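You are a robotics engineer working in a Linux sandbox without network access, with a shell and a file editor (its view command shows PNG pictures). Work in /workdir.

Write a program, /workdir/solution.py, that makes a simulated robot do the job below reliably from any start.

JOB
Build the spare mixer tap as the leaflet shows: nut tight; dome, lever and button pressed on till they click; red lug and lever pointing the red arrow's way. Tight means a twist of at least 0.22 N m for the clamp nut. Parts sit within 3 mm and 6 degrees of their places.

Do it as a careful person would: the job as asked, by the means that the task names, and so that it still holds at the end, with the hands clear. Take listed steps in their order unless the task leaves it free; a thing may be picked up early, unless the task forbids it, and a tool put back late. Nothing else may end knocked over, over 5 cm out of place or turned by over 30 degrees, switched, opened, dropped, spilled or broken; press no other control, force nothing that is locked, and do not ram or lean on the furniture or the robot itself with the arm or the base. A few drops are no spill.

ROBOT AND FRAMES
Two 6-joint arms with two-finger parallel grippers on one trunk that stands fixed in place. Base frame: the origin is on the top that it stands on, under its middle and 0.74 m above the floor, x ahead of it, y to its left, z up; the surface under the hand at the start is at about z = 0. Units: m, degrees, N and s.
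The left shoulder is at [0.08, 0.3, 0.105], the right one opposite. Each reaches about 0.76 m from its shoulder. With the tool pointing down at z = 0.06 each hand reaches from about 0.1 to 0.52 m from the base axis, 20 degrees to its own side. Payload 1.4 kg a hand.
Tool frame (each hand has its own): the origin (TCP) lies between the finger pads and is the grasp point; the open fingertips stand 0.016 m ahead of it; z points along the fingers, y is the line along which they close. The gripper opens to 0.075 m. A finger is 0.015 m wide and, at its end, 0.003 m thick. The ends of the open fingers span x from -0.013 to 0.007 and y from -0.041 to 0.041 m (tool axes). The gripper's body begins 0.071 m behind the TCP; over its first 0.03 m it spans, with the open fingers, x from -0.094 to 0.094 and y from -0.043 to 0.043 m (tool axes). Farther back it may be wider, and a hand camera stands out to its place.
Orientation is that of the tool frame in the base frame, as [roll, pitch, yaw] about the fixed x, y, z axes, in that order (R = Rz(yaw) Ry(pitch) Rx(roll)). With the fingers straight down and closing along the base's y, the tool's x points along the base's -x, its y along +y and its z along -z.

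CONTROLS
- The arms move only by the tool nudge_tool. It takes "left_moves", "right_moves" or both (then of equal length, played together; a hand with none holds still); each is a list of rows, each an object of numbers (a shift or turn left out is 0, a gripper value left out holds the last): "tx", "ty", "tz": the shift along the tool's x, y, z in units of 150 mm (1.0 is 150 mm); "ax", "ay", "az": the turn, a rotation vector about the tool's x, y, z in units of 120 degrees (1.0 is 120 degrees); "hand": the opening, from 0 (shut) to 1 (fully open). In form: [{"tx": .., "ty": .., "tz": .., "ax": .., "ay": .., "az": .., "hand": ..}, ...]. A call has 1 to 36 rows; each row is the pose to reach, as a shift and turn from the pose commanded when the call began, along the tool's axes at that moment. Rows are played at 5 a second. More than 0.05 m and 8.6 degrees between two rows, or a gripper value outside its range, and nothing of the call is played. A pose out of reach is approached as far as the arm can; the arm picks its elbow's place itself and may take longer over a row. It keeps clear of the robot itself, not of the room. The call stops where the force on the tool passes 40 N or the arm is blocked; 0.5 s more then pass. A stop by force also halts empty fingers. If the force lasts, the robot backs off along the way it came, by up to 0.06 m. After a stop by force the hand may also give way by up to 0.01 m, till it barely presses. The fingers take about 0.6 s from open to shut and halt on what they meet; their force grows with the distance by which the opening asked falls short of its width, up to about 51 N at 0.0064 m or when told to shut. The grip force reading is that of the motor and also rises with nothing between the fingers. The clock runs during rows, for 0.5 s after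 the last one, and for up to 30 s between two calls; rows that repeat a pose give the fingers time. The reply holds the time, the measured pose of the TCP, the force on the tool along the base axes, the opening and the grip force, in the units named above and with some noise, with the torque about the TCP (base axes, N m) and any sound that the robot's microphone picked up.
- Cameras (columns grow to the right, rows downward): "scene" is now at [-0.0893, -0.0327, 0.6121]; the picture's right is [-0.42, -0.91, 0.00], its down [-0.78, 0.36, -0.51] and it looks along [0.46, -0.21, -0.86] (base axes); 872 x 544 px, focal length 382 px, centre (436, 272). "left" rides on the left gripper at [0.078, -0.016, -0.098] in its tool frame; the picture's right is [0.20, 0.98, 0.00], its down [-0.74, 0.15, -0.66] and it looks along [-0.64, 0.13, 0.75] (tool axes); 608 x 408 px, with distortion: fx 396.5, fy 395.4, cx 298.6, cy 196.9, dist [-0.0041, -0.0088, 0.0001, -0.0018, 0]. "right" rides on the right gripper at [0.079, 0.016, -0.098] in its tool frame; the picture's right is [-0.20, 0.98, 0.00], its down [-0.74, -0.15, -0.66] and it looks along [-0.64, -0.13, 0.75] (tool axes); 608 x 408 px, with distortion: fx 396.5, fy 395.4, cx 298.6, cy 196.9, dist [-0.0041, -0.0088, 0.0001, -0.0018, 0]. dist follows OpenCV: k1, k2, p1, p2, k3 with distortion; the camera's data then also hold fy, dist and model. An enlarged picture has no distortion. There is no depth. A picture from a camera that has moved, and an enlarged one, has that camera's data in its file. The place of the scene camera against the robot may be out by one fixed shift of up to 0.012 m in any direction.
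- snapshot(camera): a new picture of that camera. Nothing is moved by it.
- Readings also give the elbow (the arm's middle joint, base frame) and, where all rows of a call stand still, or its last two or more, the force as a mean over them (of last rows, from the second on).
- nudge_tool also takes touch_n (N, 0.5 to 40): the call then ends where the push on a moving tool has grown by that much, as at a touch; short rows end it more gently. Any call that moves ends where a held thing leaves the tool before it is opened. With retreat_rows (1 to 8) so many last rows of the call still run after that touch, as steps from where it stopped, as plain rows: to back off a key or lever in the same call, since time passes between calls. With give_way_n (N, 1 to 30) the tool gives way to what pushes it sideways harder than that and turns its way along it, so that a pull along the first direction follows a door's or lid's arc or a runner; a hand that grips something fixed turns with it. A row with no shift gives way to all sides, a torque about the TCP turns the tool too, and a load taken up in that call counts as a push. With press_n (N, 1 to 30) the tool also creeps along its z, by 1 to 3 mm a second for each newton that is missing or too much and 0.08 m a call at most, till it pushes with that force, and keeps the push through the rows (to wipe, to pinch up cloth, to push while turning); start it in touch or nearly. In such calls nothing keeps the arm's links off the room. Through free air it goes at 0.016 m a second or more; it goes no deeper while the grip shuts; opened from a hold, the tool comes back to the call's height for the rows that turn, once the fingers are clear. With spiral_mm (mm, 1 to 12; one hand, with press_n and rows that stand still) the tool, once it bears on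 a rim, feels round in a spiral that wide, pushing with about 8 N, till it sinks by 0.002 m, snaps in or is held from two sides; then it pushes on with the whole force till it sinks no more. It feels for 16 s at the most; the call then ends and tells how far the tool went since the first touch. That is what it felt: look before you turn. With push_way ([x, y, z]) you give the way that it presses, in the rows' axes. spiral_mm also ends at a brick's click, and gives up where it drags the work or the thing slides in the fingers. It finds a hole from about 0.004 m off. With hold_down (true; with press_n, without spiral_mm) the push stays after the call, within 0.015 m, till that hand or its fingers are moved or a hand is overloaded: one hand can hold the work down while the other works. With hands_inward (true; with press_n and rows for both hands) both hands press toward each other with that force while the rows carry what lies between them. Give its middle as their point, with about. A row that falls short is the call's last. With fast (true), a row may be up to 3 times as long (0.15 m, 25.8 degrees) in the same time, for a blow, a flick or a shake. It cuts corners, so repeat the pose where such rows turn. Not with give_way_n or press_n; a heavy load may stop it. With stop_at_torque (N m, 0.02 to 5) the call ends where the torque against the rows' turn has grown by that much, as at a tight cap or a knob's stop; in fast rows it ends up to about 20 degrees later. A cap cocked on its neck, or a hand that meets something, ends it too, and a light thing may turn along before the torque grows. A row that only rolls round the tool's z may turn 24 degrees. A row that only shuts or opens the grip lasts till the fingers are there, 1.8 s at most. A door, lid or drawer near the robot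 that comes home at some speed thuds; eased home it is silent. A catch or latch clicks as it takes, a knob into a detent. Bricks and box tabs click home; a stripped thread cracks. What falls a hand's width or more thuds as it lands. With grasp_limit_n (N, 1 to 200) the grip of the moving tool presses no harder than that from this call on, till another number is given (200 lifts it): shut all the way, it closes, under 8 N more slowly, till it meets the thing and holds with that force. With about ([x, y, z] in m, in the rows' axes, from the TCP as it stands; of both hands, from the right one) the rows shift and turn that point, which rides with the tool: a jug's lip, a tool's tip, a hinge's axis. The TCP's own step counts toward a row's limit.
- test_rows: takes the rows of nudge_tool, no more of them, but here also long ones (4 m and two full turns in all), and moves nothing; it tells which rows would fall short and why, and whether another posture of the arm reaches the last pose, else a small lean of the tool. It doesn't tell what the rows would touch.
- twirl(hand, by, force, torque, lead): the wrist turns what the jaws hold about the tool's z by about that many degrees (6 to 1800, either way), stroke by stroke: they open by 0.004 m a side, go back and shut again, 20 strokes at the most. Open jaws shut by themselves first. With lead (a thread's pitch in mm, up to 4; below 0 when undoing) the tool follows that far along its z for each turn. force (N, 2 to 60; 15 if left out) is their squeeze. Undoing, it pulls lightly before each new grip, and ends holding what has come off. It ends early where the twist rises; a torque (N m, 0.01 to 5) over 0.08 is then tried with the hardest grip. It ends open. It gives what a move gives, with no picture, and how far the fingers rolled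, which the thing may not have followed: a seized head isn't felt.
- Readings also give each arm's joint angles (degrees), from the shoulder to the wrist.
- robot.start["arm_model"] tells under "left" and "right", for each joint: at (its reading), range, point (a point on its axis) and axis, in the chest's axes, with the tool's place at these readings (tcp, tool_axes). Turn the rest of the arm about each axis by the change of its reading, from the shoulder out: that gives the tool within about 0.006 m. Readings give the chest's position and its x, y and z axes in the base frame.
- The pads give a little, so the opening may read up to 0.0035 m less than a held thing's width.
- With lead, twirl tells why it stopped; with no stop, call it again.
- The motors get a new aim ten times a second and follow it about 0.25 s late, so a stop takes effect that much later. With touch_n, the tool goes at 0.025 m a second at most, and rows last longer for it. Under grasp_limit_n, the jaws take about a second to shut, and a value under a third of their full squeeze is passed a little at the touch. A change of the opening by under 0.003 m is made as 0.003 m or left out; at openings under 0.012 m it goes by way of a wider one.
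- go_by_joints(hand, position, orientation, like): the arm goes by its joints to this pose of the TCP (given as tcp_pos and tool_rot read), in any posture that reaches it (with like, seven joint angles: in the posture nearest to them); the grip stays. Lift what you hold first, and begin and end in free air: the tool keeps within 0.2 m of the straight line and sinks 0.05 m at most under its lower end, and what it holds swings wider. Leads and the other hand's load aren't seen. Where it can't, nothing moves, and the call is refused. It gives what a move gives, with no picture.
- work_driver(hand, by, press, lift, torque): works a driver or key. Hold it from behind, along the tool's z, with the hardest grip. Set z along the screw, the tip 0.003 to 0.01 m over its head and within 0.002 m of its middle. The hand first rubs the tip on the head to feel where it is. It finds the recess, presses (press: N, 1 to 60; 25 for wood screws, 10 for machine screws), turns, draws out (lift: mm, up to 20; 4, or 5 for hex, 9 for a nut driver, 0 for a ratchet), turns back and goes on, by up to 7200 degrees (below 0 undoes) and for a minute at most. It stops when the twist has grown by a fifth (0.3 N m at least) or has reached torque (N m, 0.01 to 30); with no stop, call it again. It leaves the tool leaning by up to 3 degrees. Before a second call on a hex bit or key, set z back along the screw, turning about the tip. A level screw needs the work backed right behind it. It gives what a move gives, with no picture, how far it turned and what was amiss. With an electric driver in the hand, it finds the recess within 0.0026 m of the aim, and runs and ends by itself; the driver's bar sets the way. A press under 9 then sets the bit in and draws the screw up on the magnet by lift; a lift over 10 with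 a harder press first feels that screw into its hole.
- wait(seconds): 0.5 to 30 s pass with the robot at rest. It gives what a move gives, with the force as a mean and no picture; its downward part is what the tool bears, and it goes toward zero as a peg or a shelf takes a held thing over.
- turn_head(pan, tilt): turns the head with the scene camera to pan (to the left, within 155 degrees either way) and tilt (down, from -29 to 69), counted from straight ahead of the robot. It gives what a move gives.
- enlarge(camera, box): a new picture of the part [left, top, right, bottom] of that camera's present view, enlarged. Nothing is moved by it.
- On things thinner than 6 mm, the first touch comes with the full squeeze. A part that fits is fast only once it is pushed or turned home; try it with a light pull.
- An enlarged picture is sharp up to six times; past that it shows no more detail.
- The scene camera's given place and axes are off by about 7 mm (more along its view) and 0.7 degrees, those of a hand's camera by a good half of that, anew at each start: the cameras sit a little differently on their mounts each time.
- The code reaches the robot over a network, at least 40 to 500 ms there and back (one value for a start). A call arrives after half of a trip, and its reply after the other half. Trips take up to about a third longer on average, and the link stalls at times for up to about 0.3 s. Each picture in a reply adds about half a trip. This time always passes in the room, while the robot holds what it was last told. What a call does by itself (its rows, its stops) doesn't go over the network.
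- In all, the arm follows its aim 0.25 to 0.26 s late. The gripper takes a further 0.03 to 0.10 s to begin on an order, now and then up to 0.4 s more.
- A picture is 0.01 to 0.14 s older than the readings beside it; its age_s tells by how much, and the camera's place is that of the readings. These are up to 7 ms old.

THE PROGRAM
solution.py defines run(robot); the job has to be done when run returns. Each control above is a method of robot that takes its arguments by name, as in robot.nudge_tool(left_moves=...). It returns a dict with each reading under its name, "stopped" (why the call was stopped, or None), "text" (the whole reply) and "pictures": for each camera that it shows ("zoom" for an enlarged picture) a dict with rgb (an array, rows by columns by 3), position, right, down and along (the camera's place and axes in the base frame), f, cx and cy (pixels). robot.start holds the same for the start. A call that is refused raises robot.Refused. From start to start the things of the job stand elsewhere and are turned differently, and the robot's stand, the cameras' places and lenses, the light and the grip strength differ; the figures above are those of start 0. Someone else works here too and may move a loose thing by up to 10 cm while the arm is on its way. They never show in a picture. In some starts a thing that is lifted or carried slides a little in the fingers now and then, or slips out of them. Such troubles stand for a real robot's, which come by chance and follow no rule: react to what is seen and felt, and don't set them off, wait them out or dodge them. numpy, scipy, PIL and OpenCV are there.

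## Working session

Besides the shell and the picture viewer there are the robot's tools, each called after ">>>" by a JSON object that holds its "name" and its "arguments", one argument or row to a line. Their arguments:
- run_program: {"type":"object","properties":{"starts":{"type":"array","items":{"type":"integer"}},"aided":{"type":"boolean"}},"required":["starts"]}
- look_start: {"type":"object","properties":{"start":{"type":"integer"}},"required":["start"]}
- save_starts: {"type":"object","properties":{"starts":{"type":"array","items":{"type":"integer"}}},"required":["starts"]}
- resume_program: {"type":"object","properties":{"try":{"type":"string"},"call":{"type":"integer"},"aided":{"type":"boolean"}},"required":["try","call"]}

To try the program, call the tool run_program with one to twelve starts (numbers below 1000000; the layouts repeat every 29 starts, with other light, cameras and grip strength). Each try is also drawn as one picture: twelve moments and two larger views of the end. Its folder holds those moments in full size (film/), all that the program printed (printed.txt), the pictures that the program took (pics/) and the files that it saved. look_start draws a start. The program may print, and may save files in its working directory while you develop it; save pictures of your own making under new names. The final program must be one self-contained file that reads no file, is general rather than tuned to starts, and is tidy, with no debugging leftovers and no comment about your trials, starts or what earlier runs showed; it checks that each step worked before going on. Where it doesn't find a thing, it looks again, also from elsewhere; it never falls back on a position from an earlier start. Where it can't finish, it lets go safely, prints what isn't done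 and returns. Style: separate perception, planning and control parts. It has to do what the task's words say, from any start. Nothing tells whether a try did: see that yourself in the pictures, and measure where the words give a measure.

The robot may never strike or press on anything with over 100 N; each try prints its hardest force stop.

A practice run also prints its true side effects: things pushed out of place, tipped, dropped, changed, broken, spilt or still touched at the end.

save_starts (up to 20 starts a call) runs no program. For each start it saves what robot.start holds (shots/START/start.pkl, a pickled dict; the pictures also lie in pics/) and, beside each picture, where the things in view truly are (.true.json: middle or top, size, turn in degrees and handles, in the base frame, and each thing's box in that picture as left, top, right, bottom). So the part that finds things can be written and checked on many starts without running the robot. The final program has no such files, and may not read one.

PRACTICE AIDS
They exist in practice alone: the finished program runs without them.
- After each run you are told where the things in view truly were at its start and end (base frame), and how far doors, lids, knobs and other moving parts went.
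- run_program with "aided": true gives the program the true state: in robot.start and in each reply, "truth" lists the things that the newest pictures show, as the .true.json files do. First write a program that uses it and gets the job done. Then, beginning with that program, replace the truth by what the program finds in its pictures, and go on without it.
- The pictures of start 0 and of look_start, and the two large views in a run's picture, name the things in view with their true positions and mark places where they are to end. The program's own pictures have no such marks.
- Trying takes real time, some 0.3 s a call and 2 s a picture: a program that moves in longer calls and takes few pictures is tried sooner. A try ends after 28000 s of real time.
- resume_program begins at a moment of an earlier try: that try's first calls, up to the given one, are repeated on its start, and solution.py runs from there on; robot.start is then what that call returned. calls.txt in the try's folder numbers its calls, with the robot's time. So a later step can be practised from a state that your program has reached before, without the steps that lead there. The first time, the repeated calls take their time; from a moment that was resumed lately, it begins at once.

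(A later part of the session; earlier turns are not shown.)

>>> {"name": "run_program", "arguments": {
  "starts": [43,44,46,47,49,50,52,53,54,56,57,58],
  "aided": true
}}

```text
start 43: the program ran to its end; ended at 861 s after 494 calls; force stops 0; side effects: none; picture: runs/022_start43/film.png
truly, at the start (base frame, m): mixer tap body middle [0.318, 0.235, 0.064], turned 86.0 degrees; deck gasket middle [0.359, 0.493, 0.016], turned 11.0 degrees; deck plate middle [0.341, 0.583, 0.02], turned 11.0 degrees; bearing ring middle [0.458, 0.087, 0.004], turned 58.0 degrees; swivel spout middle [0.52, -0.087, 0.077], turned 10.0 degrees; bearing ring middle [0.222, -0.243, 0.004], turned -101.0 degrees; tap cartridge middle [0.426, -0.034, 0.026], turned 85.0 degrees; clamp nut middle [0.136, -0.043, 0.009], turned 7.0 degrees; dome cover middle [0.146, 0.037, 0.013], turned 42.0 degrees; steel lever middle [0.108, -0.13, 0.017], turned -159.0 degrees; lever button middle [0.214, 0.028, 0.005], turned 150.0 degrees; leaflet middle [0.604, 0.27, 0.133], turned -90.0 degrees; plate rest middle [0.35, 0.538, 0.007], turned -79.0 degrees; spout stand middle [0.519, -0.081, 0.029], turned -80.0 degrees
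truly, at the end (base frame, m): mixer tap body middle [0.318, 0.235, 0.064], turned 86.0 degrees; deck gasket middle [0.317, 0.236, 0.043], turned -94.0 degrees; deck plate middle [0.318, 0.236, 0.051], turned -94.0 degrees; bearing ring middle [0.318, 0.235, 0.06], turned 10.0 degrees; swivel spout middle [0.404, 0.231, 0.125], turned 87.0 degrees; bearing ring middle [0.318, 0.235, 0.11], turned -26.0 degrees; dome cover middle [0.318, 0.235, 0.127], turned 97.0 degrees; steel lever middle [0.343, 0.234, 0.159], turned 86.0 degrees; lever button middle [0.318, 0.235, 0.169], turned -165.0 degrees
done 10 353 right arm was stopped: out of reach. | 367 right arm was stopped: out of reach. | 494 The tap is built.

start 44: the program ran to its end; ended at 695 s after 438 calls; force stops 0; side effects: none; picture: runs/022_start44/film.png
truly, at the start (base frame, m): mixer tap body middle [0.306, 0.028, 0.064], turned -92.0 degrees; deck gasket middle [0.324, 0.274, 0.016], turned -6.0 degrees; deck plate middle [0.334, 0.365, 0.02], turned -6.0 degrees; bearing ring middle [0.204, -0.205, 0.004], turned -103.0 degrees; swivel spout middle [0.62, -0.302, 0.023], turned 31.0 degrees; bearing ring middle [0.235, -0.39, 0.004], turned -79.0 degrees; tap cartridge middle [0.444, -0.052, 0.026], turned 168.0 degrees; clamp nut middle [0.338, -0.225, 0.009], turned -111.0 degrees; dome cover middle [0.346, -0.375, 0.013], turned 127.0 degrees; steel lever middle [0.069, -0.097, 0.017], turned -37.0 degrees; lever button middle [0.14, -0.179, 0.005], turned -62.0 degrees; plate rest middle [0.329, 0.319, 0.007], turned -96.0 degrees; spout stand middle [0.523, -0.304, 0.029], turned -76.0 degrees; leaflet middle [0.59, 0.142, 0.133], turned -89.0 degrees
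truly, at the end (base frame, m): mixer tap body middle [0.306, 0.028, 0.064], turned -92.0 degrees; deck gasket middle [0.305, 0.029, 0.043], turned -92.0 degrees; deck plate middle [0.306, 0.028, 0.051], turned -92.0 degrees; bearing ring middle [0.306, 0.028, 0.06], turned -93.0 degrees; swivel spout middle [0.219, 0.03, 0.125], turned -91.0 degrees; bearing ring middle [0.306, 0.028, 0.11], turned -39.0 degrees; tap cartridge middle [0.304, 0.028, 0.131], turned -92.0 degrees; dome cover middle [0.306, 0.028, 0.127], turned -166.0 degrees; steel lever middle [0.281, 0.029, 0.159], turned -92.0 degrees; lever button middle [0.306, 0.028, 0.169], turned -33.0 degrees
done 10 438 The tap is built.

start 46: the program ran to its end; ended at 820 s after 511 calls; force stops 0; side effects: none; picture: runs/022_start46/film.png
truly, at the start (base frame, m): mixer tap body middle [0.245, 0.022, 0.064], turned 141.0 degrees; deck gasket middle [0.319, 0.293, 0.016], turned 20.0 degrees; deck plate middle [0.287, 0.379, 0.02], turned 20.0 degrees; bearing ring middle [0.295, -0.194, 0.004], turned 174.0 degrees; swivel spout middle [0.567, -0.328, 0.048], turned -164.0 degrees; bearing ring middle [0.304, -0.337, 0.004], turned -135.0 degrees; tap cartridge middle [0.2, -0.244, 0.026], turned 157.0 degrees; clamp nut middle [0.387, -0.233, 0.009], turned -96.0 degrees; dome cover middle [0.311, -0.452, 0.013], turned -98.0 degrees; steel lever middle [0.39, -0.326, 0.017], turned -174.0 degrees; lever button middle [0.132, -0.201, 0.005], turned -136.0 degrees; plate rest middle [0.303, 0.336, 0.007], turned -70.0 degrees; spout stand middle [0.519, -0.301, 0.029], turned -92.0 degrees; leaflet middle [0.582, 0.122, 0.133], turned -85.0 degrees
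truly, at the end (base frame, m): mixer tap body middle [0.245, 0.022, 0.064], turned 141.0 degrees; deck gasket middle [0.245, 0.022, 0.043], turned -39.0 degrees; deck plate middle [0.245, 0.022, 0.051], turned -39.0 degrees; bearing ring middle [0.246, 0.022, 0.06], turned -177.0 degrees; swivel spout middle [0.299, 0.09, 0.125], turned 141.0 degrees; bearing ring middle [0.245, 0.023, 0.11], turned -74.0 degrees; dome cover middle [0.245, 0.022, 0.127], turned -6.0 degrees; steel lever middle [0.261, 0.042, 0.159], turned 142.0 degrees; lever button middle [0.245, 0.022, 0.169], turned -45.0 degrees
done 10 85 deck plate cannot be fitted as it is held. | 239 cartridge is not where it was. | 422 feel leve True | 443 left arm was stopped: out of reach. | 458 left arm was stopped: out of reach. | 470 right arm was stopped: out of reach. | 511 The tap is built.

start 47: the program ran to its end; ended at 977 s after 627 calls; force stops 0; side effects: none; picture: runs/022_start47/film.png
truly, at the start (base frame, m): mixer tap body middle [0.311, 0.197, 0.064], turned -95.0 degrees; deck gasket middle [0.229, 0.466, 0.016], turned -21.0 degrees; deck plate middle [0.262, 0.551, 0.02], turned -21.0 degrees; bearing ring middle [0.23, -0.153, 0.004], turned 110.0 degrees; swivel spout middle [0.481, -0.118, 0.077], turned -24.0 degrees; bearing ring middle [0.351, -0.048, 0.004], turned 61.0 degrees; tap cartridge middle [0.484, 0.087, 0.026], turned -88.0 degrees; clamp nut middle [0.358, -0.251, 0.009], turned 89.0 degrees; dome cover middle [0.314, -0.146, 0.013], turned -143.0 degrees; steel lever middle [0.144, -0.068, 0.017], turned -90.0 degrees; lever button middle [0.067, 0.154, 0.005], turned 156.0 degrees; leaflet middle [0.555, 0.352, 0.133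], turned -87.0 degrees; spout stand middle [0.483, -0.112, 0.029], turned -114.0 degrees; plate rest middle [0.245, 0.508, 0.007], turned -111.0 degrees
truly, at the end (base frame, m): mixer tap body middle [0.246, 0.157, 0.064], turned -93.0 degrees; deck gasket middle [0.245, 0.158, 0.043], turned -93.0 degrees; deck plate middle [0.245, 0.157, 0.051], turned 87.0 degrees; bearing ring middle [0.246, 0.157, 0.06], turned 94.0 degrees; swivel spout middle [0.16, 0.161, 0.125], turned -93.0 degrees; bearing ring middle [0.245, 0.157, 0.11], turned 39.0 degrees; dome cover middle [0.246, 0.157, 0.127], turned -125.0 degrees; steel lever middle [0.221, 0.159, 0.159], turned -93.0 degrees; lever button middle [0.246, 0.158, 0.169], turned 33.0 degrees; leaflet middle [0.555, 0.352, 0.133], turned -87.0 degrees
done 10 60 left camera did not find the board. | 134 deck plate is not where it was. | 487 left arm was stopped: out of reach. | 498 left arm was stopped: out of reach. | 509 left arm was stopped: out of reach. | 522 left arm was stopped: out of reach. | 627 The tap is built.

start 49: the program ran to its end; ended at 1033 s after 527 calls; force stops 0; side effects: none; picture: runs/022_start49/film.png
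truly, at the start (base frame, m): mixer tap body middle [0.233, 0.055, 0.064], turned -5.0 degrees; deck gasket middle [0.271, 0.276, 0.016], turned -14.0 degrees; deck plate middle [0.293, 0.365, 0.02], turned -14.0 degrees; bearing ring middle [0.382, -0.348, 0.004], turned -125.0 degrees; swivel spout middle [0.474, -0.312, 0.077], turned -3.0 degrees; bearing ring middle [0.113, -0.436, 0.004], turned -86.0 degrees; tap cartridge middle [0.211, -0.363, 0.026], turned 47.0 degrees; clamp nut middle [0.411, -0.116, 0.009], turned -73.0 degrees; dome cover middle [0.374, -0.26, 0.013], turned -159.0 degrees; steel lever middle [0.243, -0.106, 0.017], turned -97.0 degrees; lever button middle [0.289, -0.183, 0.005], turned 81.0 degrees; spout stand middle [0.474, -0.305, 0.029], turned -93.0 degrees; plate rest middle [0.282, 0.321, 0.007], turned -104.0 degrees; leaflet middle [0.571, 0.093, 0.133], turned -91.0 degrees
truly, at the end (base frame, m): mixer tap body middle [0.233, 0.055, 0.064], turned -5.0 degrees; deck gasket middle [0.233, 0.056, 0.043], turned 175.0 degrees; deck plate middle [0.232, 0.056, 0.051], turned -4.0 degrees; bearing ring middle [0.233, 0.056, 0.06], turned -117.0 degrees; swivel spout middle [0.229, -0.031, 0.125], turned -3.0 degrees; bearing ring middle [0.233, 0.055, 0.11], turned -52.0 degrees; dome cover middle [0.233, 0.055, 0.127], turned -94.0 degrees; steel lever middle [0.231, 0.031, 0.159], turned -5.0 degrees; lever button middle [0.233, 0.055, 0.169], turned 116.0 degrees
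done 10 146 feel bear False | 208 right arm was stopped: stopped in row 19 (right hand): the arm was blocked (arm near the robot's body); the commanded pose is now the measured one. | 217 right arm was stopped: out of reach. | 224 right arm was stopped: out of reach. | 233 right arm was stopped: out of reach. | 240 right arm was stopped: out of reach. | 527 The tap is built.

start 50: the program ran to its end; ended at 867 s after 467 calls; force stops 0; side effects: none; picture: runs/022_start50/film.png
truly, at the start (base frame, m): mixer tap body middle [0.319, 0.027, 0.064], turned -96.0 degrees; deck gasket middle [0.256, 0.286, 0.016], turned -9.0 degrees; deck plate middle [0.271, 0.377, 0.02], turned -9.0 degrees; bearing ring middle [0.148, -0.101, 0.004], turned -22.0 degrees; swivel spout middle [0.538, -0.278, 0.031], turned -84.0 degrees; bearing ring middle [0.309, -0.21, 0.004], turned -167.0 degrees; tap cartridge middle [0.451, 0.076, 0.026], turned -80.0 degrees; clamp nut middle [0.26, -0.303, 0.009], turned 25.0 degrees; dome cover middle [0.326, -0.487, 0.013], turned 17.0 degrees; steel lever middle [0.171, -0.453, 0.017], turned -34.0 degrees; lever button middle [0.16, -0.002, 0.005], turned -2.0 degrees; plate rest middle [0.264, 0.332, 0.007], turned -99.0 degrees; spout stand middle [0.463, -0.32, 0.029], turned -102.0 degrees; leaflet middle [0.604, 0.07, 0.133], turned -90.0 degrees
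truly, at the end (base frame, m): mixer tap body middle [0.319, 0.027, 0.064], turned -96.0 degrees; deck gasket middle [0.319, 0.027, 0.043], turned -95.0 degrees; deck plate middle [0.319, 0.027, 0.051], turned -96.0 degrees; bearing ring middle [0.318, 0.027, 0.11], turned -4.0 degrees; swivel spout middle [0.233, 0.035, 0.125], turned -96.0 degrees; bearing ring middle [0.319, 0.027, 0.06], turned -118.0 degrees; tap cartridge middle [0.317, 0.027, 0.131], turned -95.0 degrees; clamp nut middle [0.319, 0.027, 0.126], turned 24.0 degrees; dome cover middle [0.319, 0.027, 0.127], turned 112.0 degrees; steel lever middle [0.294, 0.029, 0.159], turned -96.0 degrees; lever button middle [0.319, 0.026, 0.169], turned -46.0 degrees
done 10 128 feel deck True | 241 feel bear True | 467 The tap is built.

start 52: the program ran to its end; ended at 883 s after 533 calls; force stops 0; side effects: none; picture: runs/022_start52/film.png
truly, at the start (base frame, m): mixer tap body middle [0.315, 0.107, 0.064], turned -99.0 degrees; deck gasket middle [0.246, 0.382, 0.016], turned 2.0 degrees; deck plate middle [0.243, 0.474, 0.02], turned 2.0 degrees; bearing ring middle [0.163, -0.119, 0.004], turned 99.0 degrees; swivel spout middle [0.441, -0.218, 0.077], turned -1.0 degrees; bearing ring middle [0.332, -0.387, 0.004], turned 180.0 degrees; tap cartridge middle [0.091, -0.017, 0.026], turned 18.0 degrees; clamp nut middle [0.328, -0.271, 0.009], turned -54.0 degrees; dome cover middle [0.069, -0.105, 0.013], turned 67.0 degrees; steel lever middle [0.187, -0.302, 0.017], turned -93.0 degrees; lever button middle [0.568, -0.169, 0.005], turned -175.0 degrees; spout stand middle [0.441, -0.212, 0.029], turned -91.0 degrees; leaflet middle [0.575, 0.228, 0.133],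 turned -89.0 degrees; plate rest middle [0.244, 0.428, 0.007], turned -88.0 degrees
truly, at the end (base frame, m): mixer tap body middle [0.315, 0.107, 0.064], turned -99.0 degrees; deck gasket middle [0.315, 0.108, 0.043], turned 81.0 degrees; deck plate middle [0.315, 0.107, 0.051], turned -99.0 degrees; bearing ring middle [0.315, 0.107, 0.06], turned 176.0 degrees; swivel spout middle [0.231, 0.128, 0.125], turned -104.0 degrees; bearing ring middle [0.314, 0.107, 0.11], turned 23.0 degrees; tap cartridge middle [0.314, 0.107, 0.131], turned -98.0 degrees; clamp nut middle [0.315, 0.107, 0.126], turned -18.0 degrees; dome cover middle [0.315, 0.107, 0.127], turned -12.0 degrees; steel lever middle [0.38, -0.161, 0.014], turned -130.0 degrees; lever button middle [0.568, -0.169, 0.005], turned -175.0 degrees
done 8 133 feel bear False | 137 feel bear False | 138 bearing ring did not slide on. | 142 While clearing up, the bearing ring slipped out of the fingers. | 334 feel clam True | 432 lever slipped out of the fingers. | 442 lever is not where it was. | 450 lever is not where it was. | 461 lever is not where it was. | 471 lever is not where it was. | 479 lever is not where it was. | 487 lever is not where it was. | 495 lever is not where it was. | 503 lever is not where it was. | 511 lever is not where i

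start 53: the program ran to its end; ended at 767 s after 477 calls; force stops 0; side effects: none; picture: runs/022_start53/film.png
truly, at the start (base frame, m): mixer tap body middle [0.32, 0.121, 0.064], turned 94.0 degrees; deck gasket middle [0.357, 0.384, 0.016], turned -16.0 degrees; deck plate middle [0.382, 0.472, 0.02], turned -16.0 degrees; bearing ring middle [0.307, -0.294, 0.004], turned -164.0 degrees; swivel spout middle [0.468, -0.307, 0.023], turned -29.0 degrees; bearing ring middle [0.46, 0.075, 0.004], turned -19.0 degrees; tap cartridge middle [0.185, 0.181, 0.026], turned 105.0 degrees; clamp nut middle [0.116, 0.023, 0.009], turned 92.0 degrees; dome cover middle [0.278, -0.098, 0.013], turned -102.0 degrees; steel lever middle [0.147, -0.167, 0.017], turned -81.0 degrees; lever button middle [0.12, 0.134, 0.005], turned -176.0 degrees; spout stand middle [0.437, -0.223, 0.029], turned -93.0 degrees; plate rest middle [0.369, 0.428, 0.007], turned -106.0 degrees; leaflet middle [0.604, 0.17, 0.133], turned -90.0 degrees
truly, at the end (base frame, m): mixer tap body middle [0.32, 0.121, 0.064], turned 94.0 degrees; deck gasket middle [0.32, 0.121, 0.043], turned -86.0 degrees; deck plate middle [0.32, 0.122, 0.051], turned -86.0 degrees; bearing ring middle [0.32, 0.121, 0.11], turned -128.0 degrees; swivel spout middle [0.406, 0.126, 0.125], turned 93.0 degrees; bearing ring middle [0.32, 0.121, 0.06], turned 25.0 degrees; tap cartridge middle [0.322, 0.121, 0.131], turned 88.0 degrees; clamp nut middle [0.32, 0.121, 0.126], turned 118.0 degrees; dome cover middle [0.32, 0.121, 0.127], turned -80.0 degrees; steel lever middle [0.345, 0.123, 0.159], turned 92.0 degrees; lever button middle [0.32, 0.121, 0.169], turned 168.0 degrees
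done 10 106 feel deck True | 268 feel cart True | 273 feel cart True | 417 feel leve True | 420 feel leve True | 477 The tap is built.

start 54: the program ran to its end; ended at 710 s after 354 calls; force stops 0; side effects: none; picture: runs/022_start54/film.png
truly, at the start (base frame, m): mixer tap body middle [0.308, -0.183, 0.064], turned -86.0 degrees; deck gasket middle [0.276, 0.07, 0.016], turned 25.0 degrees; deck plate middle [0.236, 0.154, 0.02], turned 25.0 degrees; bearing ring middle [0.138, -0.217, 0.004], turned -11.0 degrees; swivel spout middle [0.503, -0.518, 0.077], turned -7.0 degrees; bearing ring middle [0.255, -0.399, 0.004], turned -138.0 degrees; tap cartridge middle [0.26, -0.656, 0.026], turned -61.0 degrees; clamp nut middle [0.445, -0.138, 0.009], turned -69.0 degrees; dome cover middle [0.156, -0.418, 0.013], turned 69.0 degrees; steel lever middle [0.364, -0.484, 0.017], turned -148.0 degrees; lever button middle [0.201, -0.624, 0.005], turned -66.0 degrees; plate rest middle [0.256, 0.112, 0.007], turned -65.0 degrees
truly, at the end (base frame, m): mixer tap body middle [0.308, -0.183, 0.064], turned -86.0 degrees; deck gasket middle [0.307, -0.184, 0.043], turned 94.0 degrees; deck plate middle [0.307, -0.184, 0.051], turned 94.0 degrees; bearing ring middle [0.138, -0.217, 0.004], turned -11.0 degrees; swivel spout middle [0.257, -0.113, 0.125], turned -144.0 degrees; bearing ring middle [0.308, -0.183, 0.06], turned -54.0 degrees; tap cartridge middle [0.26, -0.656, 0.026], turned -61.0 degrees; clamp nut middle [0.445, -0.138, 0.009], turned -69.0 degrees; dome cover middle [0.156, -0.418, 0.013], turned 69.0 degrees; steel lever middle [0.364, -0.484, 0.017], turned -148.0 degrees; lever button middle [0.201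, -0.624, 0.005], turned -66.0 degrees
done 4 76 feel gask True | 105 feel deck True | 116 right arm was stopped: out of reach. | 128 right arm was stopped: out of reach. | 233 right arm was stopped: out of reach. | 245 right arm was stopped: out of reach. | 257 right arm was stopped: out of reach. | 267 right arm was stopped: out of reach. | 277 right arm was stopped: out of reach. | 287 right arm was stopped: out of reach. | 297 right arm was stopped: out of reach. | 307 right arm was stopped: out of reach. | 317 right arm was stopped: ou

start 56: the program ran to its end; ended at 928 s after 537 calls; force stops 0; side effects: none; picture: runs/022_start56/film.png
truly, at the start (base frame, m): mixer tap body middle [0.33, 0.197, 0.064], turned -95.0 degrees; deck gasket middle [0.246, 0.436, 0.016], turned -15.0 degrees; deck plate middle [0.27, 0.525, 0.02], turned -15.0 degrees; bearing ring middle [0.15, 0.177, 0.004], turned -87.0 degrees; swivel spout middle [0.47, -0.255, 0.023], turned 87.0 degrees; bearing ring middle [0.091, 0.062, 0.004], turned 140.0 degrees; tap cartridge middle [0.467, 0.174, 0.026], turned -43.0 degrees; clamp nut middle [0.367, -0.071, 0.009], turned -83.0 degrees; dome cover middle [0.395, -0.16, 0.013], turned -65.0 degrees; steel lever middle [0.166, -0.227, 0.017], turned -163.0 degrees; lever button middle [0.321, -0.134, 0.005], turned 52.0 degrees; leaflet middle [0.602, 0.265, 0.133], turned -90.0 degrees; spout stand middle [0.488, -0.12, 0.029], turned -90.0 degrees; plate rest middle [0.258, 0.481, 0.007], turned -105.0 degrees
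truly, at the end (base frame, m): mixer tap body middle [0.33, 0.197, 0.064], turned -95.0 degrees; deck gasket middle [0.33, 0.197, 0.043], turned -95.0 degrees; deck plate middle [0.33, 0.197, 0.051], turned -95.0 degrees; bearing ring middle [0.33, 0.196, 0.06], turned -27.0 degrees; swivel spout middle [0.244, 0.203, 0.125], turned -94.0 degrees; bearing ring middle [0.33, 0.197, 0.11], turned -115.0 degrees; tap cartridge middle [0.329, 0.197, 0.131], turned -95.0 degrees; clamp nut middle [0.33, 0.197, 0.126], turned -91.0 degrees; dome cover middle [0.33, 0.197, 0.127], turned 77.0 degrees; steel lever middle [0.305, 0.198, 0.159], turned -94.0 degrees; lever button middle [0.33, 0.196, 0.169], turned 64.0 degrees
done 10 103 feel deck True | 234 feel bear True | 381 right arm was stopped: stopped in row 5 (right hand): the arm was blocked; the commanded pose is now the measured one. | 406 right arm was stopped: stopped in row 5 (right hand): the arm was blocked; the commanded pose is now the measured one. | 537 The tap is built.

start 57: the program ran to its end; ended at 1404 s after 729 calls; force stops 0; side effects: none; picture: runs/022_start57/film.png
truly, at the start (base frame, m): mixer tap body middle [0.308, 0.118, 0.064], turned -88.0 degrees; deck gasket middle [0.264, 0.379, 0.016], turned -19.0 degrees; deck plate middle [0.294, 0.466, 0.02], turned -19.0 degrees; bearing ring middle [0.449, 0.122, 0.004], turned -176.0 degrees; swivel spout middle [0.511, -0.219, 0.077], turned -21.0 degrees; bearing ring middle [0.222, -0.285, 0.004], turned 108.0 degrees; tap cartridge middle [0.091, 0.009, 0.026], turned -30.0 degrees; clamp nut middle [0.392, -0.14, 0.009], turned 124.0 degrees; dome cover middle [0.318, -0.276, 0.013], turned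 69.0 degrees; steel lever middle [0.279, -0.365, 0.017], turned 81.0 degrees; lever button middle [0.466, -0.062, 0.005], turned -25.0 degrees; spout stand middle [0.513, -0.213, 0.029], turned -111.0 degrees; plate rest middle [0.279, 0.423, 0.007], turned -109.0 degrees; leaflet middle [0.595, 0.16, 0.133], turned -88.0 degrees
truly, at the end (base frame, m): mixer tap body middle [0.308, 0.118, 0.064], turned -88.0 degrees; deck gasket middle [0.308, 0.119, 0.043], turned -88.0 degrees; deck plate middle [0.308, 0.118, 0.051], turned -88.0 degrees; bearing ring middle [0.308, 0.118, 0.06], turned 172.0 degrees; swivel spout middle [0.222, 0.123, 0.125], turned -93.0 degrees; bearing ring middle [0.308, 0.119, 0.11], turned -121.0 degrees; dome cover middle [0.308, 0.118, 0.127], turned 130.0 degrees; steel lever middle [0.283, 0.118, 0.159], turned -88.0 degrees
done 9 374 feel dome True | 460 button was not found. | 529 button was not found. | 599 button was not found. | 670 button was not found. | EXC  time limit')
                                        ^^^^^^^^^^^^^^^^^^^^^^^^^^^^^^^^^^^^
RuntimeError: dev time limit

start 58: the program ran to its end; ended at 1138 s after 600 calls; force stops 0; side effects: none; picture: runs/022_start58/film.png
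truly, at the start (base frame, m): mixer tap body middle [0.318, -0.182, 0.064], turned -88.0 degrees; deck gasket middle [0.238, 0.066, 0.016], turned -3.0 degrees; deck plate middle [0.242, 0.158, 0.02], turned -3.0 degrees; swivel spout middle [0.42, -0.645, 0.023], turned 26.0 degrees; bearing ring middle [0.244, -0.691, 0.004], turned -87.0 degrees; tap cartridge middle [0.639, -0.425, 0.026], turned -30.0 degrees; clamp nut middle [0.324, -0.392, 0.009], turned 35.0 degrees; dome cover middle [0.253, -0.532, 0.013], turned -77.0 degrees; steel lever middle [0.117, -0.549, 0.017], turned -99.0 degrees; lever button middle [0.159, -0.207, 0.005], turned -44.0 degrees; spout stand middle [0.453, -0.495, 0.029], turned -90.0 degrees; leaflet middle [0.539, -0.115, 0.133], turned -94.0 degrees; plate rest middle [0.24, 0.112, 0.007], turned -93.0 degrees
truly, at the end (base frame, m): mixer tap body middle [0.318, -0.182, 0.064], turned -88.0 degrees; deck gasket middle [0.318, -0.181, 0.043], turned -87.0 degrees; deck plate middle [0.317, -0.183, 0.051], turned 92.0 degrees; bearing ring middle [0.33, -0.249, 0.06], turned -54.0 degrees; swivel spout middle [0.242, -0.141, 0.125], turned -118.0 degrees; bearing ring middle [0.318, -0.182, 0.06], turned 75.0 degrees; tap cartridge middle [0.639, -0.425, 0.026], turned -30.0 degrees; clamp nut middle [0.324, -0.392, 0.009], turned 35.0 degrees; dome cover middle [0.253, -0.532, 0.013], turned -77.0 degrees; steel lever middle [0.117, -0.549, 0.017], turned -99.0 degrees; lever button middle [0.159, -0.207, 0.005], turned -44.0 degrees
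done 4 113 feel deck True | 146 feel bear True | 214 bearing ring slipped out of the fingers. | 287 bearing ring was not found. | 356 bearing ring was not found. | 425 bearing ring was not found. | 493 bearing ring was not found. | 513 bearing ring is not where it was. | 529 bearing ring cannot be taken where it lies. | 541 bearing ring cannot be taken where it lies. | 553 bearing ring cannot be taken where it lies. | 565 bearing ring cannot be taken where it lies. | 577 bearing ring cannot be taken wh
```

```bash
cd /workdir; wc -l src/*.py; ls runs | tail -15; cat dev/exp8.py; cat dev/oor.py
```

```text
   197 src/a_geometry.py
   176 src/b_shapes.py
   184 src/c_vision.py
   181 src/d_kinematics.py
   302 src/e_finding.py
   150 src/e_locating.py
   652 src/f_planning.py
   229 src/g_control.py
   364 src/h_skills.py
   233 src/i_survey.py
   192 src/j_job.py
  2860 total
020_start51
020_start55
021_start84
022_start43
022_start44
022_start46
022_start47
022_start49
022_start50
022_start52
022_start53
022_start54
022_start56
022_start57
022_start58
def run(robot): dev_main(robot,whole)
from lib import *
L=log('020_start55');e=next(x for x in L if x['n']==114);p=next(x for x in L if x['n']==113)
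print(e['r']['text'][:600])
side='left';aim=tool_of(p['r'],side);B=inv(ARM_BASES[side])
P=np.array([aim@twist(np.array([r[k] for k in ROW_KEYS])*ROW_UNITS) for r in e['args']['left_moves']])
q=inverse(B@P,True)
c=apply(ARM_BASES[side],ball_centres(q,.075))
for i in range(8,min(18,len(q))):
    g=np.hypot(c[i,:,0],c[i,:,1])-BALL_RADII;k=g.argmin()
    g2=distance(BARRED[0],c[i],BALL_RADII)[:len(HAND_BALLS)]
    print(i+1,q[i]/DEG,'trunk',k,len(HAND_BALLS),round(g[k]*1e3),c[i,k]*1e3,BALL_RADII[k],'shoulder',g2.argmin(),round(g2.min()*1e3))
```

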